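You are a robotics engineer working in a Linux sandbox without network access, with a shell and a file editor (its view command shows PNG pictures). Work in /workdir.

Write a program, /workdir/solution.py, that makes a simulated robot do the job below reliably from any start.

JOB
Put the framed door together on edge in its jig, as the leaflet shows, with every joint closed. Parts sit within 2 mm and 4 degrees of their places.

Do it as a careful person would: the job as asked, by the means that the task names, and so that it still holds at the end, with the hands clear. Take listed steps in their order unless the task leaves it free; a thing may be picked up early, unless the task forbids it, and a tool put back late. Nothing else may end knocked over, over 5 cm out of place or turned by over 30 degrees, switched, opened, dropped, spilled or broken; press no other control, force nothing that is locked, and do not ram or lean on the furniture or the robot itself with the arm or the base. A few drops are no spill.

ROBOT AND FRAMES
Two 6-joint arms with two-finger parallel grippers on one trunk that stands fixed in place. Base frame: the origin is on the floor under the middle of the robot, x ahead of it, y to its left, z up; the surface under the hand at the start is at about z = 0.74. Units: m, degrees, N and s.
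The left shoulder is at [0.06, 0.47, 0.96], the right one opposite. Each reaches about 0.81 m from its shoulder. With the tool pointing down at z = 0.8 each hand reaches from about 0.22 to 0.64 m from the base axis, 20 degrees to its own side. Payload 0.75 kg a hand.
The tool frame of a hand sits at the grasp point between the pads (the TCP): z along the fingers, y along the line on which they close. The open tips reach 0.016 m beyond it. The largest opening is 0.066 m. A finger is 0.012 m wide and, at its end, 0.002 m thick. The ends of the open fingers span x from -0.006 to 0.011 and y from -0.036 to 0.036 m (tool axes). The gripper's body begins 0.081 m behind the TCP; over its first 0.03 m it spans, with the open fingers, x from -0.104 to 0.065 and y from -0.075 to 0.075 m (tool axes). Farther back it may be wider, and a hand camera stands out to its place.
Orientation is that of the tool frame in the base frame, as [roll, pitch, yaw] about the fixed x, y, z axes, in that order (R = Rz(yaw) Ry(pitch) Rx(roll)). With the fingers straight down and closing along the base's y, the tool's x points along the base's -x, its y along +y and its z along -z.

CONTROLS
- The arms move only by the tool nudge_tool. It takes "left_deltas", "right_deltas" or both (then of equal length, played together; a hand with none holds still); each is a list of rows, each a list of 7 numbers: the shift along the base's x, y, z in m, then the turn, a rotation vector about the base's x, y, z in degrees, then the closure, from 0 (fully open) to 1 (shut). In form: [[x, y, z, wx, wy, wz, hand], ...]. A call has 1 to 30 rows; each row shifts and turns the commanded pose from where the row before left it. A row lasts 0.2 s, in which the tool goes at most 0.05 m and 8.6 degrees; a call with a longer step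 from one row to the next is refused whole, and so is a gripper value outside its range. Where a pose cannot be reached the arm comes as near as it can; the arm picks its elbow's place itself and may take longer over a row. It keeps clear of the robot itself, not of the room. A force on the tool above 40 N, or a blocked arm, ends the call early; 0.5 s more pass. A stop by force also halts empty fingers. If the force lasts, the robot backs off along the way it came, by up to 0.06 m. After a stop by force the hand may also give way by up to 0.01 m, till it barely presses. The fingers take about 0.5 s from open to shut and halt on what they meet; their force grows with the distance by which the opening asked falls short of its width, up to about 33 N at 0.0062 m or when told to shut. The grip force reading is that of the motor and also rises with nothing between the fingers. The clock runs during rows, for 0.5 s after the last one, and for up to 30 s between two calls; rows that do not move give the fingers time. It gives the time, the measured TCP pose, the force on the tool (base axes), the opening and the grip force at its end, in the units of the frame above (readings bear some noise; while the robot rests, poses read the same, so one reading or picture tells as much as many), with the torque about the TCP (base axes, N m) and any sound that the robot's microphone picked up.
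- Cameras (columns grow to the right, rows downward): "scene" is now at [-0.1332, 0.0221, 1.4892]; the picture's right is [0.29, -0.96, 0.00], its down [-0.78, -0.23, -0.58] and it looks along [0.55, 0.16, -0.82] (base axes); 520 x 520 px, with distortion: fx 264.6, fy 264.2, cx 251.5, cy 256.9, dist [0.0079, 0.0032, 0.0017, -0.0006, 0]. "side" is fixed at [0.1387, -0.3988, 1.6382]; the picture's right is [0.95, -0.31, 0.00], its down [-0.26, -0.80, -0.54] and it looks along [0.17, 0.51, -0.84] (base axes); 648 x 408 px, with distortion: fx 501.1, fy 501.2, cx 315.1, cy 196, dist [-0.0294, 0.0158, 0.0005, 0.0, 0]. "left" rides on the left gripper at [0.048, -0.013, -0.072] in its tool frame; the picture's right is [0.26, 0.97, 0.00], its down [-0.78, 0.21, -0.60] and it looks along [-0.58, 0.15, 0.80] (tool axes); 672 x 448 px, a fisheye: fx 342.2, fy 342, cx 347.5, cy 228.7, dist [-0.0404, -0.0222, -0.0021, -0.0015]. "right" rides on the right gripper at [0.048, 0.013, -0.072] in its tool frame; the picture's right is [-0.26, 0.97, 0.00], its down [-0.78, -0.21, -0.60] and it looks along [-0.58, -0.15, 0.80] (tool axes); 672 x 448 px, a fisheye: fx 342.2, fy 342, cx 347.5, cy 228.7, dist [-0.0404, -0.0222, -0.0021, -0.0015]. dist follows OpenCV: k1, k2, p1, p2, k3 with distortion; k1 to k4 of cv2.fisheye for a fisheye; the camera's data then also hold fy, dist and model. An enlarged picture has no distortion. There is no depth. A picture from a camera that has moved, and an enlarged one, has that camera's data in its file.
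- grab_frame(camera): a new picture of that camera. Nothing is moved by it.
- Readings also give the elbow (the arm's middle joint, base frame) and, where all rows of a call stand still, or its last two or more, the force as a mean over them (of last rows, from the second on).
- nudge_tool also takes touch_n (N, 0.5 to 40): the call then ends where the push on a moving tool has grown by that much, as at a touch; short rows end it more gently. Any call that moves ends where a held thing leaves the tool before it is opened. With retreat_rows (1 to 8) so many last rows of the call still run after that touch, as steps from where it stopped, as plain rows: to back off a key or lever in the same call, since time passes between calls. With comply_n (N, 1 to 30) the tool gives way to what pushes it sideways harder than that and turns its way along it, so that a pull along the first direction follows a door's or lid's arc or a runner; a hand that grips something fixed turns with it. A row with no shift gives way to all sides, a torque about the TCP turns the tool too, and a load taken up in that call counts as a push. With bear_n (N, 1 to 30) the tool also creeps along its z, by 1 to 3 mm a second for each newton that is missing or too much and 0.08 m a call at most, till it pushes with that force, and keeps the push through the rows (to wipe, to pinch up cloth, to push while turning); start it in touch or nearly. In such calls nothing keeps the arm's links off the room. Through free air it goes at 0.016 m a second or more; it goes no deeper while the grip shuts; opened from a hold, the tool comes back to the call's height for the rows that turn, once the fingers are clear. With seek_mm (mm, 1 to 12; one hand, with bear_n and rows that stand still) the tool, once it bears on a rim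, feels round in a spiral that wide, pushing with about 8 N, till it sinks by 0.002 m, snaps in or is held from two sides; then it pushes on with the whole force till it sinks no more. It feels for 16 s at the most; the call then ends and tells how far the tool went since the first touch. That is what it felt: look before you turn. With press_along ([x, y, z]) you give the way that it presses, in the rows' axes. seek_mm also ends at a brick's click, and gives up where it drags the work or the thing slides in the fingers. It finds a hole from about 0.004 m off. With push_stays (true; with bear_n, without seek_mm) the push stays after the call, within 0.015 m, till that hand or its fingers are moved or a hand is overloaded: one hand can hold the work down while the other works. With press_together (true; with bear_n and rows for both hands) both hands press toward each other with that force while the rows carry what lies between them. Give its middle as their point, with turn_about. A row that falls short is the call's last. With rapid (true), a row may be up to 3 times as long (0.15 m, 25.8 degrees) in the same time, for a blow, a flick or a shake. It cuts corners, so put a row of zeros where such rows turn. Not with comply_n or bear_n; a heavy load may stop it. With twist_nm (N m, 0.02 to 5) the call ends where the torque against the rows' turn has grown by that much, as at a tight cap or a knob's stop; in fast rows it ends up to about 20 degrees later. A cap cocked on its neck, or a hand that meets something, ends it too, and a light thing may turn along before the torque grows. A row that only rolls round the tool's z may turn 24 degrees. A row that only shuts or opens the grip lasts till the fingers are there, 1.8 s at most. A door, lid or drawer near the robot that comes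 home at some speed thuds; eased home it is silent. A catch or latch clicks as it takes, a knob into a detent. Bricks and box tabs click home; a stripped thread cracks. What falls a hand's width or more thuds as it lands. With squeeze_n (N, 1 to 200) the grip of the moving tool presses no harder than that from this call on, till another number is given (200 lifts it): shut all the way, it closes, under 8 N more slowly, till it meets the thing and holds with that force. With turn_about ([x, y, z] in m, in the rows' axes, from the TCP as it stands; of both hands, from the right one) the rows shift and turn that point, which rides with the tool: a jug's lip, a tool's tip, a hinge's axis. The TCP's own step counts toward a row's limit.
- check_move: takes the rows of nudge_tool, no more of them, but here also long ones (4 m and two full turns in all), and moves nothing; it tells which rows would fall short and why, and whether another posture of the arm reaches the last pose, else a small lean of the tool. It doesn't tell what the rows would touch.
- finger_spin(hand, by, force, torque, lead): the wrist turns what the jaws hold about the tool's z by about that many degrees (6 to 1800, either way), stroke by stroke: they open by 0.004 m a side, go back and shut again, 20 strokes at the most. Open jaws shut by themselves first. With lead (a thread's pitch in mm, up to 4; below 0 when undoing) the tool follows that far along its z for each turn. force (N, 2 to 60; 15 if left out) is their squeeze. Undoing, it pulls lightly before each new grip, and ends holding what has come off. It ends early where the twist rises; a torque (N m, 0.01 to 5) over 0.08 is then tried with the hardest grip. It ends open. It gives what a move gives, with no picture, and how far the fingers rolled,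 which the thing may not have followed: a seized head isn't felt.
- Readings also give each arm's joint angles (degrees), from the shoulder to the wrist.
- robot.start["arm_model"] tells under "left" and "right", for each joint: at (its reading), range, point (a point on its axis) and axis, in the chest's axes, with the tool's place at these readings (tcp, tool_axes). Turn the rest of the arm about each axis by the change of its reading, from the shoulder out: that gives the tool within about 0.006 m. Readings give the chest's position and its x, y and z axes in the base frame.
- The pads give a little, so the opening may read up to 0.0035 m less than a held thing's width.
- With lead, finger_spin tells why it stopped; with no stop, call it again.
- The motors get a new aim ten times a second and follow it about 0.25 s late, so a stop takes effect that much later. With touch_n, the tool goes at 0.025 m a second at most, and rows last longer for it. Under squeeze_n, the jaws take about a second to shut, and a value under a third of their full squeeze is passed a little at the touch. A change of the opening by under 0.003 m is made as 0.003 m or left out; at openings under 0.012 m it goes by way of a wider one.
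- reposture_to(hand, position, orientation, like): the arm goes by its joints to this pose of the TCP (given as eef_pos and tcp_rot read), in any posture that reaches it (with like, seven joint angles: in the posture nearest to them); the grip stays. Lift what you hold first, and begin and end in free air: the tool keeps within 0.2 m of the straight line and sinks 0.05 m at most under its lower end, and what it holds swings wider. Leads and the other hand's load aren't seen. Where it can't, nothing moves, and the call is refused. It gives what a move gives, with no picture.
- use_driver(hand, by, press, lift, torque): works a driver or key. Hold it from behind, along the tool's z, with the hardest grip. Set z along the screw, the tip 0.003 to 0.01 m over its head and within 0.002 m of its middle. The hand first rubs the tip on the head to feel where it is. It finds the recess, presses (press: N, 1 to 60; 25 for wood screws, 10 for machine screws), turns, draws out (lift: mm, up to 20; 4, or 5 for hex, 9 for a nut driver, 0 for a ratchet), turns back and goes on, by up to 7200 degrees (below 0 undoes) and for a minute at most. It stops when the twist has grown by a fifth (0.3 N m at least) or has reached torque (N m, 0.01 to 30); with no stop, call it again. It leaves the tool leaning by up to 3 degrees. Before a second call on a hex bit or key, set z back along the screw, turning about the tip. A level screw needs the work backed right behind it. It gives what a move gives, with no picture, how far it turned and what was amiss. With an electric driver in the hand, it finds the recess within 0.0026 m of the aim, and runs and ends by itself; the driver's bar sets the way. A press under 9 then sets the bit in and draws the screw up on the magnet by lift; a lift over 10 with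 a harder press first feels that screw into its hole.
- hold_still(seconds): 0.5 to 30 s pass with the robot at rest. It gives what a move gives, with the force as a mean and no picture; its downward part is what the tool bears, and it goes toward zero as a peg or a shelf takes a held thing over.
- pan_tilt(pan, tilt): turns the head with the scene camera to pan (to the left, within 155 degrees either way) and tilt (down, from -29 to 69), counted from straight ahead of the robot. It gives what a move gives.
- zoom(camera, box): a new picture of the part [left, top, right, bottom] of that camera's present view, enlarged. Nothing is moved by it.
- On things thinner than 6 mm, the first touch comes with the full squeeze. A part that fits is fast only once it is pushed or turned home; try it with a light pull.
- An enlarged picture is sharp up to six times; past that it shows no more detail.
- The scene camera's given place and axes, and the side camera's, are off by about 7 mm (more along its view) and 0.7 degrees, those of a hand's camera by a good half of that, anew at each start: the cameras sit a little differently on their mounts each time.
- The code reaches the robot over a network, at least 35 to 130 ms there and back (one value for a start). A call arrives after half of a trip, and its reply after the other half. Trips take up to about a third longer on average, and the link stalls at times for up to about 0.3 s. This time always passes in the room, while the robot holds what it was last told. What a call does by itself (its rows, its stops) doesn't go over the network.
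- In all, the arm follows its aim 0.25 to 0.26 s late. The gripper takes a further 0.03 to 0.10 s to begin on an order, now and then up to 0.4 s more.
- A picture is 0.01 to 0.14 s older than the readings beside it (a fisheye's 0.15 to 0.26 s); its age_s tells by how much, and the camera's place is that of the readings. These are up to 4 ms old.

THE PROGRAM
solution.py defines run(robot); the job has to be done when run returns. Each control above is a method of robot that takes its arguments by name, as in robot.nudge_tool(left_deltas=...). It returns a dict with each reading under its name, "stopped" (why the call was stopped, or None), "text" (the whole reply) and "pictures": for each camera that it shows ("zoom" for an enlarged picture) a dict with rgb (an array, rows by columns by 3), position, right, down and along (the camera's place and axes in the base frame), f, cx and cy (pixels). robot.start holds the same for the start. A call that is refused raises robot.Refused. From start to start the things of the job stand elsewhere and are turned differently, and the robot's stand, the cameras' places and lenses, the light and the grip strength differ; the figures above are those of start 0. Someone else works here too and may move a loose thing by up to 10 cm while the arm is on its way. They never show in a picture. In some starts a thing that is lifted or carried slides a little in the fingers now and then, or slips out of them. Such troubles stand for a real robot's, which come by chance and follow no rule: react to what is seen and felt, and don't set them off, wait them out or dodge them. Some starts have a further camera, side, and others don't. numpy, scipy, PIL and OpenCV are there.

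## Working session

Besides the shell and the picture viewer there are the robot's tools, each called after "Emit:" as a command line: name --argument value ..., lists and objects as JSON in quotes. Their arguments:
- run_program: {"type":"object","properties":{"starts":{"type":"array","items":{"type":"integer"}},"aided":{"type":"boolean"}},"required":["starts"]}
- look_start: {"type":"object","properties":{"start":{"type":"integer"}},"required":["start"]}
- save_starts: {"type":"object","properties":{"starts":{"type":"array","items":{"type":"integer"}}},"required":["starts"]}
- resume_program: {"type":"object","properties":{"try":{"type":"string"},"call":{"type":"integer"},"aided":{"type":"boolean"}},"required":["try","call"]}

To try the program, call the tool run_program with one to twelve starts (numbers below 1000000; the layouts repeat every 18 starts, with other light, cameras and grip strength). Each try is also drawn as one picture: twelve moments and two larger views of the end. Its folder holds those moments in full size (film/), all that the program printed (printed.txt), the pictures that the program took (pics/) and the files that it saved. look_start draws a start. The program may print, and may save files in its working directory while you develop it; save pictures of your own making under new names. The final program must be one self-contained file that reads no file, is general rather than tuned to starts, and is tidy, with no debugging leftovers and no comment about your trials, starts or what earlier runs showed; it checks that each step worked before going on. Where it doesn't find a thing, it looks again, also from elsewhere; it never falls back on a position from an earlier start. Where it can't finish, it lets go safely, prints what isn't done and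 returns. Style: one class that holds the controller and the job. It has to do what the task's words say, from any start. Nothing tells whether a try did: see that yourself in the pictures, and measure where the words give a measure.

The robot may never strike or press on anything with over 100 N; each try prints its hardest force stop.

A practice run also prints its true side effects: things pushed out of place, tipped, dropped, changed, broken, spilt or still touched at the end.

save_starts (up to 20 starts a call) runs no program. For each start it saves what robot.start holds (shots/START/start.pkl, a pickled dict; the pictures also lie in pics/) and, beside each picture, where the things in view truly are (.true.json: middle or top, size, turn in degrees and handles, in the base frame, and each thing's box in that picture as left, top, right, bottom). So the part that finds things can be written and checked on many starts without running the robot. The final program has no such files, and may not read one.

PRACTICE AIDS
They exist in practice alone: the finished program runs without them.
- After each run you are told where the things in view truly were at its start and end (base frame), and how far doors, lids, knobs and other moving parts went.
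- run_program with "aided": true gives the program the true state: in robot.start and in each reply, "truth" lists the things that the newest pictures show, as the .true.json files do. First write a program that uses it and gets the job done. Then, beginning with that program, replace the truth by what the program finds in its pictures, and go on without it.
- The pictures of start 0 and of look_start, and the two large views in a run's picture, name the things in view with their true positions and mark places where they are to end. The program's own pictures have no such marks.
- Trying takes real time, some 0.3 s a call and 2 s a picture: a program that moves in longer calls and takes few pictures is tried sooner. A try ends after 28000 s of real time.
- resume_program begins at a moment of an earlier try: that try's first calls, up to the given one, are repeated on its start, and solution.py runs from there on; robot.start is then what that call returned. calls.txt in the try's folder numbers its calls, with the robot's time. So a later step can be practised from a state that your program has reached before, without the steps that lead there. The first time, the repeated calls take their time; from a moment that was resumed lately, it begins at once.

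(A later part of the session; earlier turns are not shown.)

View /workdir/v/m.png

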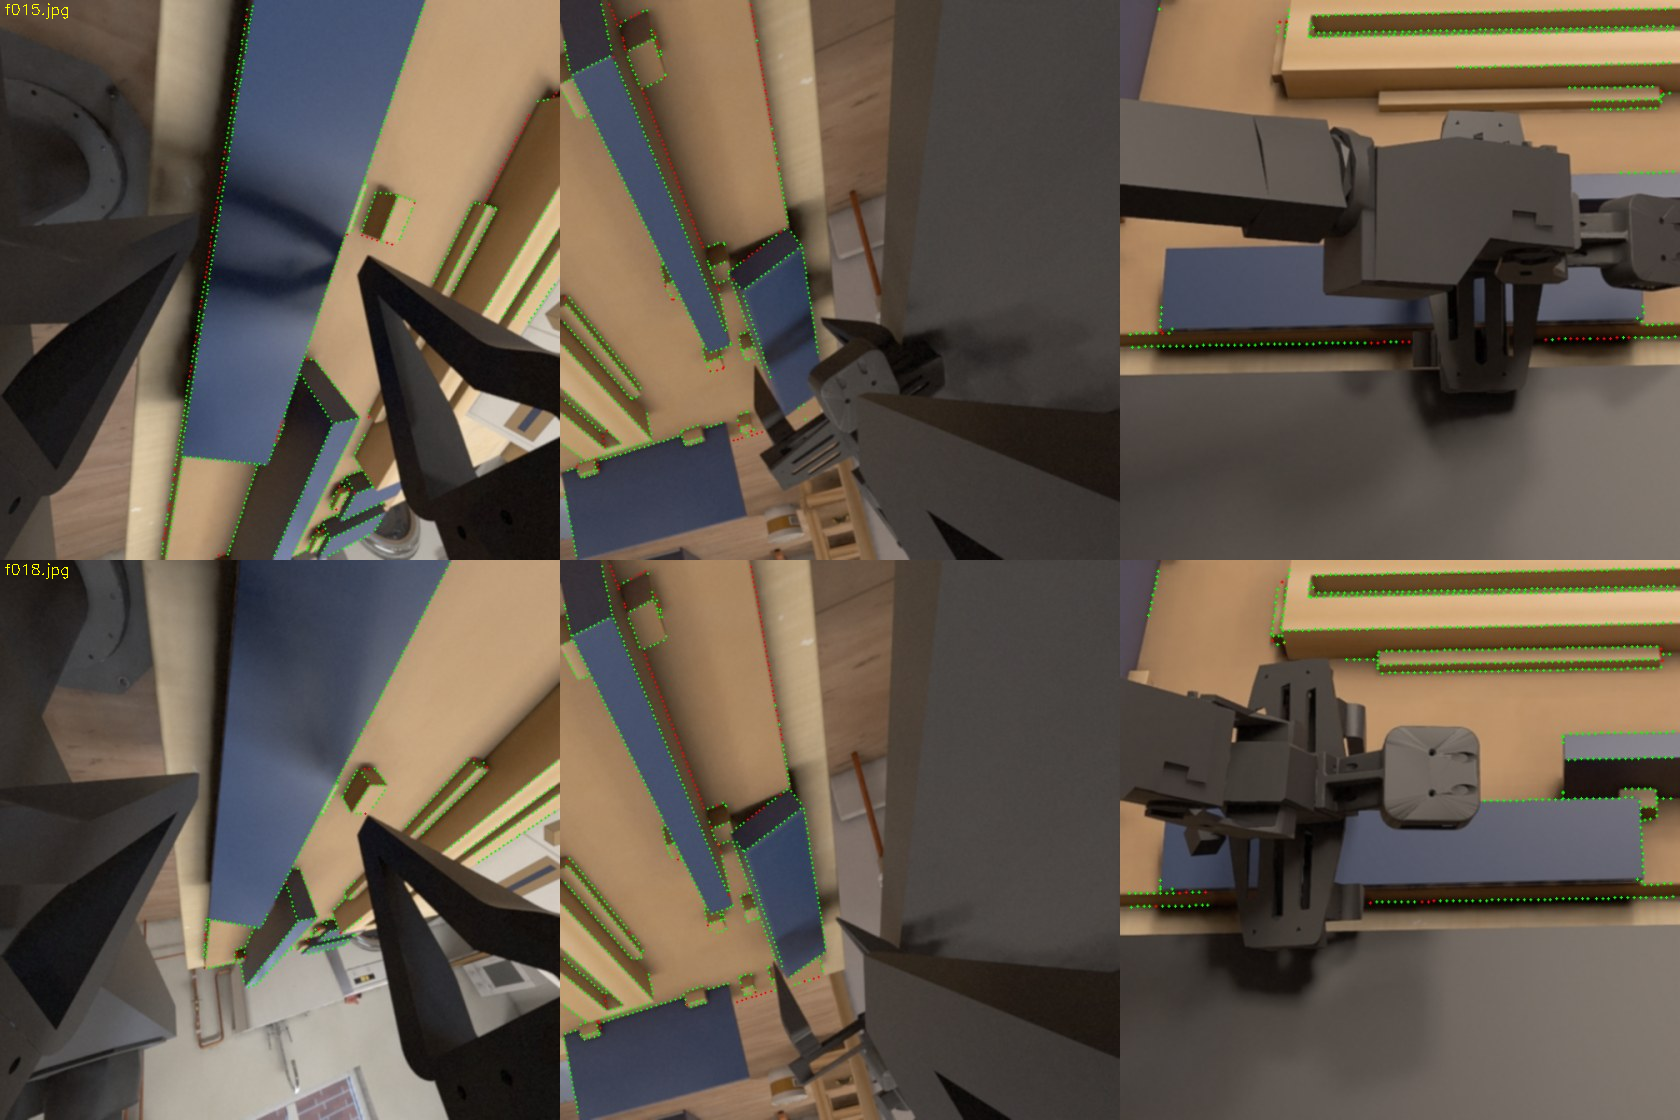

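```bash
cd /workdir && ls src && wc -l src/* && cat src/m_class*
```

```text
a_geom.py
b_vision.py
c_arm.py
d_things.py
e_fit.py
f_search.py
g_grasps.py
m_class.py
n_job.py
y_run.py
z_dev.py
   147 src/a_geom.py
   148 src/b_vision.py
    86 src/c_arm.py
    55 src/d_things.py
   101 src/e_fit.py
   154 src/f_search.py
    79 src/g_grasps.py
   599 src/m_class.py
   451 src/n_job.py
     4 src/y_run.py
   168 src/z_dev.py
  1992 total


# ---------------------------------------------------------------- the controller and the job

class Trouble(Exception):
    """A step didn't work; the job looks again and takes it up anew."""


class DoorBuilder:
    """Fits models of the things to the pictures, learns the arms' errors from them and builds the door."""

    def __init__(self, robot):
        self.robot, self.reply = robot, robot.start
        self.lenses = robot.start["pictures"]
        self.poses, self.lost, self.set_in = {}, {}, set()
        self.head, self.groove_evidence, self.ready = None, Counter(), False
        self.stand = (STAND, pose(robot.start["chest position"]))
        self.random = np.random.default_rng(0)
        self.arms = {hand: self.new_arm(hand) for hand in HANDS}

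    def new_arm(self, hand):
        """An arm with its errors still to be learnt: of six joint readings, its base and its camera's mount."""
        chain = arm_chain(self.reply, hand)
        joints = read_joints(chain, self.reply, hand)
        doubt = np.r_[np.array([2, 2, 2, 4, 3, 4]) * DEG, np.array([9, 9, 4]) * MM, np.array([1, 1, 2.5]) * MM, [0.4 * DEG] * 3]
        return SimpleNamespace(
            chain=chain, joints=joints, aim=joints, wanted=joints, way=np.zeros(6), width=WIDEST, opening=WIDEST, closure=0.0,
            sag=np.zeros(6), slack=SLACK,
            mount=inverse(forward(chain, joints).tool) @ camera_pose(self.lenses[hand]), side=np.sign(chain.points[1, 1]),
            errors=np.zeros(15), doubt=np.diag(doubt ** 2), learnt_at=np.zeros(6), load=None, grip=None, first_grip=None)

    # ------------------------------------------------------------ where the arms truly are

    def posture(self, hand, joints=None):
        arm = self.arms[hand]
        result = forward(arm.chain, (arm.joints if joints is None else joints) + arm.errors[:6])
        result.tool, result.points = shifted(result.tool, arm.errors[6:9]), result.points + arm.errors[6:9]
        return result

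    def tool(self, hand):
        return self.posture(hand).tool

    def mount(self, hand):
        return moved(self.arms[hand].mount, self.arms[hand].errors[9:])

    def joints_for(self, hand, tool, spare=0):
        """The readings at which the tool truly has a pose; None unless all joints have that angle to spare."""
        arm = self.arms[hand]
        joints = backward(arm.chain, shifted(tool, -arm.errors[6:9]))
        if joints is None:
            return None
        joints = joints - arm.errors[:6]
        return joints if self.is_within_range(hand, joints, spare) else None

    def is_within_range(self, hand, joints, spare=0):
        """Whether the joints have an angle to spare, with the elbow and the wrist a little bent."""
        low, high = self.arms[hand].chain.limits
        least = np.maximum(low, np.array([-180, -180, 10, -180, 5, -180]) * DEG)
        return np.min([joints - least, high - joints]) > spare + DEG

    def holder(self, name):
        return next((hand for hand, arm in self.arms.items() if arm.load == name), None)

    def bodies(self, hand, joints=None, width=None):
        """The arm's fingers, palm and links as (shape, pose) pairs."""
        arm = self.posture(hand, joints)
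        placed = hand_shapes(arm.tool, self.arms[hand].width if width is None else width)
        for start, end in ((2, 4), (1, 2)):
            along = unit(arm.points[end] - arm.points[start])
            placed.append((LINK, pose(arm.points[start], np.c_[along, arm.axes[1], np.cross(along, arm.axes[1])])))
        return placed

    def camera_model(self, hand):
        """The pose that the hand's camera should have, how it moves with the arm's errors, and its spread."""
        arm = self.posture(hand)
        eye = arm.tool @ self.mount(hand)
        slopes = np.c_[np.c_[np.cross(arm.axes, eye[:3, 3] - arm.points), arm.axes].T, np.eye(6, 3),
                       np.kron(np.eye(2), arm.tool[:3, :3])]
        noise = np.diag(np.repeat([1.0 * MM, 0.2 * DEG], 3) ** 2)
        return eye, slopes, slopes @ self.arms[hand].doubt @ slopes.T + noise

    def learn_arm(self, hand, fit):
        """Takes the fitted pose of the hand's camera into the arm's errors (a Kalman step), once in a posture."""
        arm = self.arms[hand]
        if agreement(fit, hand) < 0.5 or np.abs(arm.joints - arm.learnt_at).max() < 0.15 * DEG:
            return
        before, arm.learnt_at = arm.errors, arm.joints
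        for _ in range(3):
            eye, slopes, expected = self.camera_model(hand)
            gain = arm.doubt @ slopes.T @ np.linalg.inv(expected + fit.spread[hand])
            arm.errors = before + gain @ (step_between(eye, self.poses[hand]) + slopes @ (arm.errors - before))
        drift = np.r_[[0.04 * DEG] * 6, [0.3 * MM] * 3, np.zeros(6)]
        arm.doubt = arm.doubt - gain @ slopes @ arm.doubt + np.diag(drift ** 2)

    # ------------------------------------------------------------ moving

    def take_reply(self, reply):
        self.reply = reply
        for hand, arm in self.arms.items():
            arm.joints, arm.width = read_joints(arm.chain, reply, hand), reply[hand + "_width"]
            if arm.load:
                self.poses[arm.load] = self.tool(hand) @ arm.grip
            if arm.load and arm.width < 2.5 * MM:
                self.lost[arm.load], arm.load = laid_flat(FORMS[arm.load], self.poses.pop(arm.load), self.poses["board"]), None

    def lag(self, hand, joints, way=0):
        """How far from their aims the joints come to rest: weight bends them, and friction leaves them behind."""
        arm = self.arms[hand]
        load = 8 * WOOD_DENSITY * np.prod(FORMS[arm.load].body) if arm.load else 0
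        moments = weight_moments(forward(arm.chain, joints), load)
        return arm.sag + SOFTNESS * moments - way * (arm.slack + GEAR_LOSS * np.abs(moments))

    def play(self, hand, path, rest=2, free=True):
        """Leads the arm through joint angles, one row each. It allows for the joints' lag,
        and learns about that from where moves through free air end."""
        arm, load = self.arms[hand], self.arms[hand].load
        states = [(arm.aim, arm.wanted, arm.way)]
        for joints in path:
            way = np.clip(states[-1][2] + (joints - states[-1][1]) / (0.15 * DEG), -1, 1)
            states.append((joints - self.lag(hand, joints, way), joints, way))
        states += states[-1:] * rest
        for first in range(0, len(states) - 1, 30):
            frames = [forward(arm.chain, aim).tool for aim, _, _ in states[first:first + 31]]
            steps = [step_between(start, end) / np.repeat([1, DEG], 3) for start, end in zip(frames, frames[1:])]
            rows = [[*step.tolist(), arm.closure] for step in steps]
            self.take_reply(self.robot.nudge_tool(**{hand + "_deltas": rows}))
            arm.aim, arm.wanted, arm.way = states[first + len(rows)]
            if self.reply["stopped"]:
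                arm.aim, arm.wanted, arm.way = arm.joints, arm.joints + self.lag(hand, arm.joints), np.zeros(6)
            if arm.load != load:
                raise Trouble(f"the {load} slipped out of the fingers")
            if self.reply["stopped"]:
                raise Trouble(f"the {hand} arm {self.reply['stopped']}")
        if free and path:
            miss = np.clip(arm.joints - arm.wanted, -2 * DEG, 2 * DEG)
            arm.sag = arm.sag + 0.3 * miss
            arm.slack = np.clip(arm.slack - 0.05 * miss * arm.way, 0, 1.5 * DEG)

    def spaced(self, hand, corners, pace):
        """Joint angles from the present aim through the corners, at most pace (m) a row, easing in and out."""
        arm = self.arms[hand]
        corners = np.array([arm.wanted, *corners])
        fine = np.concatenate([np.linspace(a, b, 4, endpoint=False) for a, b in zip(corners, corners[1:])] + [corners[-1:]])
        frames = [forward(arm.chain, joints).tool for joints in fine]
        steps = np.array([step_between(start, end) for start, end in zip(frames, frames[1:])])
        sizes = [np.linalg.norm(steps[:, :3], axis=1), 0.3 * np.linalg.norm(steps[:, 3:], axis=1),
                 0.2 * np.abs(np.diff(fine, axis=0)).max(1)]
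        way = np.r_[0, np.cumsum(np.max(sizes, axis=0) + 1e-9)]
        count = int(way[-1] / pace) + 1
        rates = np.minimum(np.minimum(np.arange(count + 2) + 1, count + 2 - np.arange(count + 2)), 3) if count > 3 else np.ones(count)
        marks = np.cumsum(rates) / np.sum(rates) * way[-1]
        return list(np.array([np.interp(marks, way, column) for column in fine.T]).T)

    def glide(self, hand, *tools, pace=0.012, free=True):
        """Moves the tool in straight lines through poses near by."""
        arm = self.arms[hand]
        start, corners = self.posture(hand, arm.wanted).tool, []
        for tool in tools:
            step = step_between(start, tool)
            count = int(max(np.linalg.norm(step[:3]) / 0.015, np.linalg.norm(step[3:]) / (5 * DEG))) + 1
            corners += [self.joints_for(hand, moved(start, step * (index + 1) / count)) for index in range(count)]
            start = tool
        if any(joints is None for joints in corners):
            raise Trouble(f"the {hand} hand can't reach along its way")
        self.play(hand, self.spaced(hand, corners, pace), free=free)

    def settle(self, hand, tool, tolerance=1.5 * MM):
        """Aims anew, in free air, till the tool rests at a pose."""
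        for _ in range(4):
            miss = step_between(self.tool(hand), tool)
            if np.linalg.norm(miss[:3]) < tolerance and np.linalg.norm(miss[3:]) < DEG:
                return
            self.glide(hand, tool)

    def things(self, *skip):
        """The things as (shape, pose) pairs; lost ones where they were last thought to be."""
        return [(FORMS[name], frame) for name, frame in {**self.lost, **self.poses}.items() if name in FORMS and name not in skip]

    def obstacles(self, hand, *skip):
        """All that the hand may run into: the things, the table, the leaflet's side of it and the other arm."""
        other, board = self.bodies(other_hand(hand)) if hand else [], self.poses["board"]
        return solids(self.things(*skip) + other + [(TABLE, board), (BACKDROP, board), self.stand])

    def room(self, hand, joints, pieces, width=None):
        """The least distance of the arm and its load from the obstacles."""
        arm = self.arms[hand]
        placed = self.bodies(hand, joints, width)[:4]
        if arm.load:
            placed.append((FORMS[arm.load], self.posture(hand, joints).tool @ arm.grip))
        return clearance(placed, pieces)

    def least_room(self, hand, goal, pieces, margin):
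        """The room that a way to the goal has to keep, as a function of the joints: less near ends that are tight."""
        tight = [(end, self.room(hand, end, pieces) - 2 * MM) for end in (self.arms[hand].wanted, goal)]
        return lambda joints: min(margin, *[least + 0.02 * np.abs(joints - end).max() for end, least in tight])

    def find_way(self, hand, goal, bow, limit):
        """The cost and joint angles of a free way to the goal: the direct one, bowed aside, and raised or lowered by
        a search. A load is kept low, where it comes to least harm if it slips. None if all cost over the limit."""
        arm, pieces = self.arms[hand], self.obstacles(hand, self.arms[hand].load)
        start, last = arm.wanted, int(np.abs(goal - arm.wanted).max() / (2.5 * DEG)) + 2
        line = [shifted(self.posture(hand, start + share * (goal - start)).tool, bow * np.sin(np.pi * share))
                for share in np.linspace(0, 1, last + 1)]
        queue, done, least_room = [(0, 0, 0, 0, ())], {}, self.least_room(hand, goal, pieces, 0.01)
        while queue and queue[0][0] < limit:
            _, cost, index, level, way = heapq.heappop(queue)
            if (index, level) in done:
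                continue
            tool = shifted(line[index], level * 0.01 * Z)
            joints = done[index, level] = self.joints_for(hand, tool) if way else start
            if joints is None or way and np.abs(joints - done[way[-1]]).max() > 15 * DEG:
                continue
            room = self.room(hand, joints, pieces)
            if room < least_room(joints):
                continue
            way += ((index, level),)
            if (index, level) == (last, 0):
                return cost, np.array([done[node] for node in way])
            price = 1 + (max(0.022 - room, 0) / 0.002) ** 2
            if arm.load:
                price += max(carry(tool @ arm.grip, corners_of(FORMS[arm.load]))[:, 2].min() - WORK_MIDDLE[2], 0) / 0.015
            for ahead, up in ((1, 0), (1, 1), (1, -1), (0, 1), (0, -1)):
                total = cost + np.hypot(ahead, up) * price
                if index + ahead <= last and abs(level + up) < 30:
                    heapq.heappush(queue, (total + last - index - ahead, total, index + ahead, level + up, way))
        return None

    def detour(self, hand, goal):
        """Joint angles of a free way through two postures picked by chance, ever farther from its ends."""
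        start, pieces = self.arms[hand].wanted, self.obstacles(hand, self.arms[hand].load)
        least_room = self.least_room(hand, goal, pieces, 0.02)
        for size in np.linspace(3, 30, 6000) * DEG:
            corners = [start, start + size * self.random.normal(size=6), goal + size * self.random.normal(size=6), goal]
            way = np.concatenate([[start]] + [np.linspace(a, b, int(np.abs(b - a).max() / (1.5 * DEG)) + 2)[1:]
                                              for a, b in zip(corners, corners[1:])])
            if all(self.is_within_range(hand, joints) for joints in corners[1:3]) and all(
                    self.room(hand, joints, pieces) > least_room(joints) for joints in way[1:]):
                return way
        raise Trouble(f"no free way for the {hand} arm")

    def travel(self, hand, tool):
        """Takes the tool to a pose by a way that keeps clear of everything."""
        arm, goal = self.arms[hand], self.joints_for(hand, tool)
        if goal is None:
            raise Trouble(f"the {hand} hand can't reach where it should go")
        if np.abs(goal - arm.wanted).max() < DEG:
            return
        cost, way = np.inf, None
        for bow in [0 * X] + [size * side for size in (0.04, 0.09) for side in (X, -X, Y, -Y)]:
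            cost, way = self.find_way(hand, goal, bow, 0.85 * cost) or (cost, way)
        if way is None:
            way = self.detour(hand, goal)
            self.note("  detour", len(way))  # DEV
        for _ in range(2):
            way[1:-1] = (way[:-2] + 2 * way[1:-1] + way[2:]) / 4
< truncated lines 280-377 >
....6, 0.5) @ along_jig.T
            return Belief(inverse(self.seat("panel")) @ self.seat(name), spread, "panel")
        if name in self.set_in:
            axes = levered(FORMS[name].half[2] * Z) @ along_jig
            return Belief(self.seat(name), axes @ within(1.5, 0.7, 0.6, 2, 0.5, 0.5) @ axes.T)
        flat = laid_flat(FORMS[name], frame, self.poses["board"])
        if apart(FORMS[name], frame, flat) < 2.5 * MM:
            return Belief(flat, within(1.5, 1.5, 0.3, 0.3, 0.3, 0.7))
        return Belief(frame, LOOSE)

    def find_camera(self, views, camera, mean, spread):
        """Finds a camera's pose from the things that stand still, with more tries the less it is known. Gives the fit."""
        still = [name for name in self.known() if not self.holder(name)]
        own = [view for view in views if view.camera == camera]
        step = np.minimum(np.sqrt(np.diag(spread)), np.repeat([7 * MM, 1.5 * DEG], 3))
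        vague = np.sqrt(np.diag(spread))[3:].max() > 1.5 * DEG
        found = []
        for attempt in range(16 if vague else 3):
            poses = {**self.poses, camera: moved(mean, self.scatter(spread) * min(attempt, 1))}
            rough_fit(own, poses, still, camera, np.diag(step ** 2) if vague else 2 * spread, 36 if vague else 24)
            fit = fine_fit(own, poses, still, {camera: Belief(mean, 4 * spread)}, 10)
            miss = step_between(mean, poses[camera])
            found.append((merit(fit, camera) - miss @ np.linalg.solve(spread, miss), fit, poses[camera]))
            if agreement(fit, camera) > 0.7:
                break
        _, fit, self.poses[camera] = max(found, key=lambda entry: entry[0])
        return fit

    def scatter(self, spread):
        return self.random.multivariate_normal(np.zeros(6), spread)

    def fit_all(self, views, beliefs):
        fine_fit(views, self.poses, self.known(), beliefs)
        return fine_fit(views, self.poses, self.known(), beliefs)

    def refit(self, views, name, frame, spread, tries):
        """The best of some fits of a part from guesses scattered ever wider about a pose."""
        fits = []
        for attempt in range(tries):
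            guess = moved(frame, self.scatter((10 + attempt / 2) * spread))
            fits.append(fit_one(views, self.poses, name, guess, 4 * spread))
            if fits[-1].agreement > 0.85 and fits[-1].count > 100:
                break
        return max(fits, key=lambda fit: fit.merit)

    def hand_views(self, focus, radius):
        """Views of a ball of space from the hands, enlarged if it is far, in which the camera's pose can be told.
        Gives them, and where the arms' readings put the cameras."""
        views, beliefs = [], {}
        for hand in HANDS:
            self.poses[hand], _, spread = self.camera_model(hand)
            beliefs[hand] = Belief(self.poses[hand], spread)
            near = np.linalg.norm(focus - self.poses[hand][:3, 3]) < 0.3
            view = self.snap(hand, None if near else focus, radius)
            if agreement(self.find_camera([view], hand, self.poses[hand], spread), hand) > 0.55 or near:
                views.append(view)
            else:
                self.poses[hand] = beliefs[hand].mean
        return views, beliefs

    def look_at(self, name):
        """Looks at a part from the head and the hands, brings all poses up to date and makes sure that
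        the part, and the rails in the door, are as they were thought to be."""
        middle, holder = self.poses[name][:3, 3], self.holder(name)
        views, beliefs = self.hand_views(middle, 0.2)
        views.append(self.snap("scene", middle, max(np.linalg.norm(FORMS[name].half), 0.09) + 0.03))
        beliefs["scene"] = Belief(self.head, within(0.2, 0.2, 0.2, 0.02, 0.02, 0.02))
        beliefs.update({thing: self.expectation(thing) for thing in self.known()})
        self.poses.update({part: self.poses[prior.parent] @ prior.mean for part, prior in beliefs.items() if prior.parent})
        for part in self.known()[2:]:
            if part == name or part in self.set_in and not beliefs[part].parent:
                riders = [rider for rider, prior in beliefs.items() if prior.parent == part]
                rough_fit(views, self.poses, [part, *riders], part, beliefs[part].spread + within(1, 1, 1, 0.2, 0.2, 0.2))
        fit = self.fit_all(views, beliefs)
        if agreement(fit, name) < 0.65 and fit.counts[name] > 30:
            fit = self.second_fit(views, beliefs, name, fit)
        for hand in HANDS:
            self.learn_arm(hand, fit)
        for rail in self.set_in.intersection(RAILS):
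            if agreement(fit, rail) < 0.25 and fit.counts[rail] > 50:
                self.set_in.remove(rail)
                raise Trouble(f"the {rail} isn't where it should be")
        if agreement(fit, name) < 0.4:
            raise Trouble(f"the {name} isn't where it should be")
        flipped = self.groove_is_opposite(views, name)
        if flipped:
            self.poses[name] = self.poses[name] @ flips(name)[-1]
        if holder:
            self.hold(holder, name)
        if flipped:
            raise Trouble(f"the {name} has its groove on the other side")

    def second_fit(self, views, beliefs, name, first):
        """Fits all things anew with a part that has shifted or turned, and keeps the better of the two fits."""
        holder, poses = self.holder(name), dict(self.poses)
        spread = beliefs[name].spread if holder else LOOSE
        tries = 160 if holder and agreement(first, name) < 0.5 else 24
        frame = self.poses[name] = self.refit(views, name, poses[name], spread, tries).frame
        belief = Belief(inverse(self.poses[holder]) @ frame if holder else frame, spread, holder)
        second = self.fit_all(views, {**beliefs, name: belief})
        self.note("  rescue", round(agreement(first, name), 2), round(merit(first, name)), round(agreement(second, name), 2), round(merit(second, name)), step_between(poses[name], self.poses[name]) * U)  # DEV
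        if merit(second, name) > max(merit(first, name), 0) + 40 and agreement(second, name) > 0.5:
            return second
        self.poses = poses
        return first

    def groove_is_opposite(self, views, name):
        """Weighs, with all earlier looks, whether a loose part has its groove on the side thought."""
        if name in self.set_in or len(flips(name)) == 1:
            return False
        first, second = (merit(fine_fit(views, {**self.poses, name: frame}, [name], {name: Belief(frame, within(*[0.2] * 6))}), name)
                         for frame in self.poses[name] @ flips(name))
        evidence = self.groove_evidence[name] + first - second
        self.note("      groove", round(first - second))  # DEV
        self.groove_evidence[name] = evidence if evidence > -25 else -evidence
        return evidence <= -25

    def hand_view(self, hand, tool):
        """Takes the tool to a pose, looks from there and learns from where its camera proves to be."""
        self.travel(hand, tool)
        self.poses[hand], _, spread = self.camera_model(hand)
        view = self.snap(hand)
        if agreement(self.find_camera([view], hand, self.poses[hand], spread), hand) > 0.5:
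            self.learn_arm(hand, self.fit_all([view], {hand: Belief(self.poses[hand], 4 * spread)}))
        return self.fixed(view)

    def fixed(self, view):
        """A view from a hand, made to keep its camera's pose when the hand moves on."""
        hand, view.camera = view.camera, (view.camera, len(self.poses))
        self.poses[view.camera] = self.poses[hand]
        return view

    def look_over(self, spot):
        """A view of a spot from an empty hand above it, from a side picked by chance; none if no hand gets there."""
        for attempt in range(2000):
            hand = HANDS[int(spot[1] + self.random.normal() * attempt * MM < 0)]
            axes = turn(self.random.normal(size=3) * (0.4, 0.4, 0)) @ turn(self.random.uniform(-np.pi, np.pi) * Z) @ DOWN
            eye = pose(axes=axes) @ self.mount(hand)
            tool = pose(spot - (0.26 + attempt * 0.1 * MM) * eye[:3, 2] - eye[:3, 3], axes)
            joints = None if self.arms[hand].load or tool[2, 3] < WORK_MIDDLE[2] + 0.15 else self.joints_for(hand, tool, 10 * DEG)
            if joints is not None and self.room(hand, joints, self.obstacles(hand)) > 0.04:
                view = self.hand_view(hand, tool)
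                self.travel(hand, self.parking(hand))
                return [view]
        return []

    def board_views(self):
        return [self.snap("scene", carry(self.poses["board"], (along, 0, 0.04)), 0.2) for along in (-0.24, 0, 0.24)]

    def side_views(self, radius):
        """Views of the door from the hands as they stand, once their errors are known."""
        if not self.ready:
            return []
        return [self.fixed(view) for view in self.hand_views(self.poses["jig"][:3, 3] + 0.06 * Z, radius)[0]]

    def find_board(self):
        """Finds the board, and from it the true pose of the head's camera."""
        for pan, tilt in ((0, 50), (20, 45), (-20, 45)):
            self.take_reply(self.robot.pan_tilt(pan=pan, tilt=tilt))
            self.poses["scene"] = given = camera_pose(self.robot.grab_frame(camera="scene")["pictures"]["scene"])
            for board in search_board(self.snap("scene", WORK_MIDDLE, 0.62), given):
                self.poses.update({name: board @ HOMES[name] for name in FORMS}, scene=given)
                fit = self.find_camera(self.board_views(), "scene", given, within(9, 9, 7, 0.7, 0.7, 1.4))
                if agreement(fit, "scene") > 0.55:
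                    step = step_between(self.poses["scene"], given) * (1, 1, 0, 0, 0, 1)
                    back = moved(self.poses["scene"], step) @ inverse(self.poses["scene"])
                    self.poses.update({name: back @ self.poses[name] for name in (*FORMS, "scene")})
                    self.head, self.lost = self.poses["scene"], {}
                    return
        self.poses = {}
        raise Trouble("the board with the jig isn't to be seen")

    def likeliest_pose(self, name, wide, views):
        """Searches wide views for a lost part and fits the finds to close ones. Of about equal fits it takes one
        that lies flat on the board and is turned as the part last was."""
        form, found = FORMS[name], []
        for frame, flip in itertools.product(search_part(wide, self.poses, name, self.random), flips(name)):
            free = fit_one(views, self.poses, name, frame @ flip, within(5, 5, 4, 4, 4, 3))
            flat = fit_one(views, self.poses, name, laid_flat(form, frame @ flip, self.poses["board"]), within(5, 5, 0.3, 0.3, 0.3, 3))
            for fit in (free, flat):
                change = step_between(nearest_twin(name, self.lost[name], fit.frame), fit.frame)
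                fit.flat = fit is flat
                fit.merit += 0.12 * abs(fit.merit) * fit.flat - 4 * np.linalg.norm(change[3:])
            found += [free, flat]
        return max(found, key=lambda fit: fit.merit, default=None)

    def search_for(self, name, views):
        """Searches for a lost part: from where the cameras are, and from the hands near by if that leaves doubt."""
        wide, close = [self.snap("scene", self.poses["board"][:3, 3], 0.5), *self.side_views(0.5)], []
        for looks in range(5 if self.ready else 1):
            best = self.likeliest_pose(name, wide + close, views + close)
            self.note("search", name, looks, best and (round(best.agreement, 2), round(best.merit), best.count, best.flat, best.frame[:3, 3] * 1e3, best.frame[2, :3]))  # DEV
            if best and best.agreement > (0.7, 0.7, 0.6, 0.5, 0.5)[looks] and (best.flat or looks > 1):
                self.poses[name], self.groove_evidence[name] = best.frame, 0
                del self.lost[name]
                return
            if self.ready:
                anywhere = carry(self.poses["board"], self.random.uniform(-1, 1, 3) * FORMS["board"].half * 0.7)
                close += self.look_over(best.frame[:3, 3] if best and best.agreement > 0.3 else anywhere)

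    def check_on(self, name, views):
        """Follows a part that no hand holds to where it is now, or notes it as lost."""
        found = fit_one(views, self.poses, name, self.poses[name], self.expectation(name).spread)
        if found.agreement < 0.6 and found.count > 30 and not self.is_covered(name):
            other = self.refit(views, name, self.poses[name], LOOSE, 24)
            self.note("  refit", name, round(found.agreement, 2), round(found.merit), round(other.agreement, 2), round(other.merit), step_between(found.frame, other.frame) * U)  # DEV
            found = other if other.merit > max(found.merit, 0) + 25 else found
        self.note("  survey", name, round(found.agreement, 2), found.count, "bare", round(bare_share(views, {**self.poses, name: found.frame}, name), 2))  # DEV
        hidden = name in self.set_in or found.count <= 30 and any(arm.load for arm in self.arms.values())
        if found.agreement > 0.55 and found.count > 15 and bare_share(views, {**self.poses, name: found.frame}, name) < 0.3:
            self.poses[name] = found.frame
        elif bare_share(views, self.poses, name) > 0.3 or not hidden:
            self.lost[name] = self.poses.pop(name)
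            self.set_in = {part for part in self.set_in if JOINTS[part].stage <= JOINTS[name].stage} - {name}

    def survey(self):
        """Checks where the parts are, searches for those that have moved, and notes which ones sit in the door."""
        views = self.board_views() + self.side_views(0.25)
        for name in self.known()[2:]:
            if not self.holder(name):
                self.check_on(name, views)
        for name in sorted(self.lost, key=lambda name: -np.prod(np.sort(FORMS[name].half)[1:])):
            self.search_for(name, views)
        self.set_in = set(filter(self.is_covered, PARTS))
        for name in PARTS:
            if self.is_seated(name):
                self.set_in.add(name)

    def learn_hand(self, hand):
        """Shows the board to the hand's camera from several postures."""
        side, jig = self.arms[hand].side, self.poses["jig"][:3, 3]
        shoulder = self.arms[hand].chain.points[1]
        middle = shoulder + unit((jig - shoulder) * (1, 1, 0)) * 0.42
        for height, yaw, lean in ((1.04, -20, 5), (1.0, -90, 20), (0.98, 30, 30), (0.97, -70, 0)):
            axes = turn(lean * DEG * unit(np.cross(jig - shoulder, Z))) @ turn(side * yaw * DEG * Z) @ DOWN
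            if self.joints_for(hand, pose((*middle[:2], height), axes)) is not None:
                self.hand_view(hand, pose((*middle[:2], height), axes))
        self.travel(hand, self.parking(hand))

    def get_ready(self):
        for hand in HANDS:
            self.reposture(hand)
        self.find_board()
        self.survey()
        for hand in HANDS:
            self.learn_hand(hand)
        self.ready = True
```

```bash
cd /workdir && sed -n 276,380p src/m_class.py
```

```text
    def open_fingers(self, hand, opening):
        self.arms[hand].opening, self.arms[hand].closure = opening, float(1 - opening / WIDEST)
        self.play(hand, [], rest=4)

    def shut_fingers(self, hand):
        self.arms[hand].closure = 1.0
        self.play(hand, [], rest=4)

    # ------------------------------------------------------------ looking

    def snap(self, camera, focus=None, radius=0.1):
        """An enlarged picture of a ball of space, or the widest one that the camera gives."""
        lens = self.lenses[camera]
        size = np.array(lens["rgb"].shape[1::-1])
        middle, half = np.array([lens["cx"], lens["cy"]]), size.min() / 2
        if focus is not None:
            local = carry(inverse(self.poses[camera]), [focus])
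            middle = lens_pixels(lens, local)[0]
            half = np.clip(lens["f"] * radius / np.linalg.norm(local), size.max() / 14, half)
        corner = np.clip(middle - half, 0, size - 2 * half).astype(int)
        reply = self.robot.zoom(camera=camera, box=[*corner.tolist(), *(corner + int(2 * half)).tolist()])
        return make_view(camera, reply["pictures"]["zoom"], self.bodies("left") + self.bodies("right") + [self.stand])

    def known(self):
        return [name for name in FORMS if name in self.poses]

    def base(self, name):
        """The upright frame of what carries a part, with x the way of the jig's."""
        carrier = self.poses[JOINTS[name].on]
        along = unit(carrier[:3, 0] * (1, 1, 0)) * np.sign(carrier[:3, 0] @ self.poses["jig"][:3, 0])
        return pose(carrier[:3, 3], np.c_[along, np.cross(Z, along), Z])

    def end_of(self, name):
        """The end of the jig (1 or -1 along its x) to which a part is nearer."""
        return 1 if carry(inverse(self.poses["jig"]), self.poses[name][:3, 3])[0] > 0 else -1

    def seat(self, name):
        """The pose in the finished door that is nearest to a part's present one."""
        return nearest_twin(name, seat_of(name, self.base(name), self.end_of(name)), self.poses[name])

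    def off_centre(self, name):
        """How far a part is from its place along the jig. The ends of the slot and of the lower stile's groove
        bound that for what stands in them."""
        stile, part = carry(inverse(self.poses["jig"]), [self.poses[thing][:3, 3] for thing in ("lower stile", name)])[:, 0]
        off, end = part - stile, self.end_of(name)
        if name in RAILS:
            off = end * min(end * off - RAIL_PLACE, 0.5 * MM)
        return off + np.clip(stile, -0.6 * MM, 0.6 * MM)

    def is_covered(self, name):
        """Whether a part is in the door with a later one on it, which hides it and keeps it in place."""
        return name in self.set_in and any(JOINTS[other].stage > JOINTS[name].stage for other in self.set_in)

    def is_seated(self, name):
        """Whether all corners of a part are at their places in the door."""
        if name not in self.poses or self.holder(name) or JOINTS[name].on not in {"jig", *self.set_in}:
            return False
        corners = corners_of(FORMS[name])
        misses = (carry(self.poses[name], corners) - carry(self.seat(name), corners)) @ self.base(name)[:3, :3]
        if np.abs(misses).max() < 0.03:  # DEV
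            self.note("  misfit", name, misses.mean(0) * 1e3, np.abs(misses).max(0) * 1e3, "off", round(self.off_centre(name) * 1e3, 2))  # DEV
        return np.all(np.abs(misses).max(0) < (3.5 * MM, 7 * MM, 3 * MM)) and abs(self.off_centre(name)) < 2 * MM

    def expectation(self, name):
        """Where a thing should be, and how freely it may have moved. A part in the door may lean about its foot,
        but once the panel is in, the rails and the upper stile lean with that."""
        hand, frame, along_jig = self.holder(name), self.poses[name], np.kron(np.eye(2), self.poses["jig"][:3, :3])
        if hand:
            tool = self.tool(hand)
            axes = levered(frame[:3, 3] - carry(tool, PAD)) @ np.kron(np.eye(2), tool[:3, :3])
            spread = axes @ within(2, 0.4, 2, 0.5, 2.5, 0.5) @ axes.T
            return Belief(inverse(self.mount(hand)) @ self.arms[hand].grip, spread, hand)
        if name == "board":
            return Belief(frame, within(0.2, 0.2, 0.01, 0.002, 0.002, 0.03))
        if name == "jig":
            return Belief(frame, within(0.5, 0.5, 0.1, 0.05, 0.05, 0.2))
        if name in self.set_in and "panel" in self.set_in and name not in ("lower stile", "panel"):
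            spread = along_jig @ within(1.5, 0.3, 0.6, 0.3, 0.6, 0.5) @ along_jig.T
            return Belief(inverse(self.seat("panel")) @ self.seat(name), spread, "panel")
        if name in self.set_in:
            axes = levered(FORMS[name].half[2] * Z) @ along_jig
            return Belief(self.seat(name), axes @ within(1.5, 0.7, 0.6, 2, 0.5, 0.5) @ axes.T)
        flat = laid_flat(FORMS[name], frame, self.poses["board"])
        if apart(FORMS[name], frame, flat) < 2.5 * MM:
            return Belief(flat, within(1.5, 1.5, 0.3, 0.3, 0.3, 0.7))
        return Belief(frame, LOOSE)

    def find_camera(self, views, camera, mean, spread):
        """Finds a camera's pose from the things that stand still, with more tries the less it is known. Gives the fit."""
        still = [name for name in self.known() if not self.holder(name)]
        own = [view for view in views if view.camera == camera]
        step = np.minimum(np.sqrt(np.diag(spread)), np.repeat([7 * MM, 1.5 * DEG], 3))
        vague = np.sqrt(np.diag(spread))[3:].max() > 1.5 * DEG
        found = []
        for attempt in range(16 if vague else 3):
            poses = {**self.poses, camera: moved(mean, self.scatter(spread) * min(attempt, 1))}
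            rough_fit(own, poses, still, camera, np.diag(step ** 2) if vague else 2 * spread, 36 if vague else 24)
            fit = fine_fit(own, poses, still, {camera: Belief(mean, 4 * spread)}, 10)
            miss = step_between(mean, poses[camera])
            found.append((merit(fit, camera) - miss @ np.linalg.solve(spread, miss), fit, poses[camera]))
            if agreement(fit, camera) > 0.7:
                break
        _, fit, self.poses[camera] = max(found, key=lambda entry: entry[0])
        return fit
```

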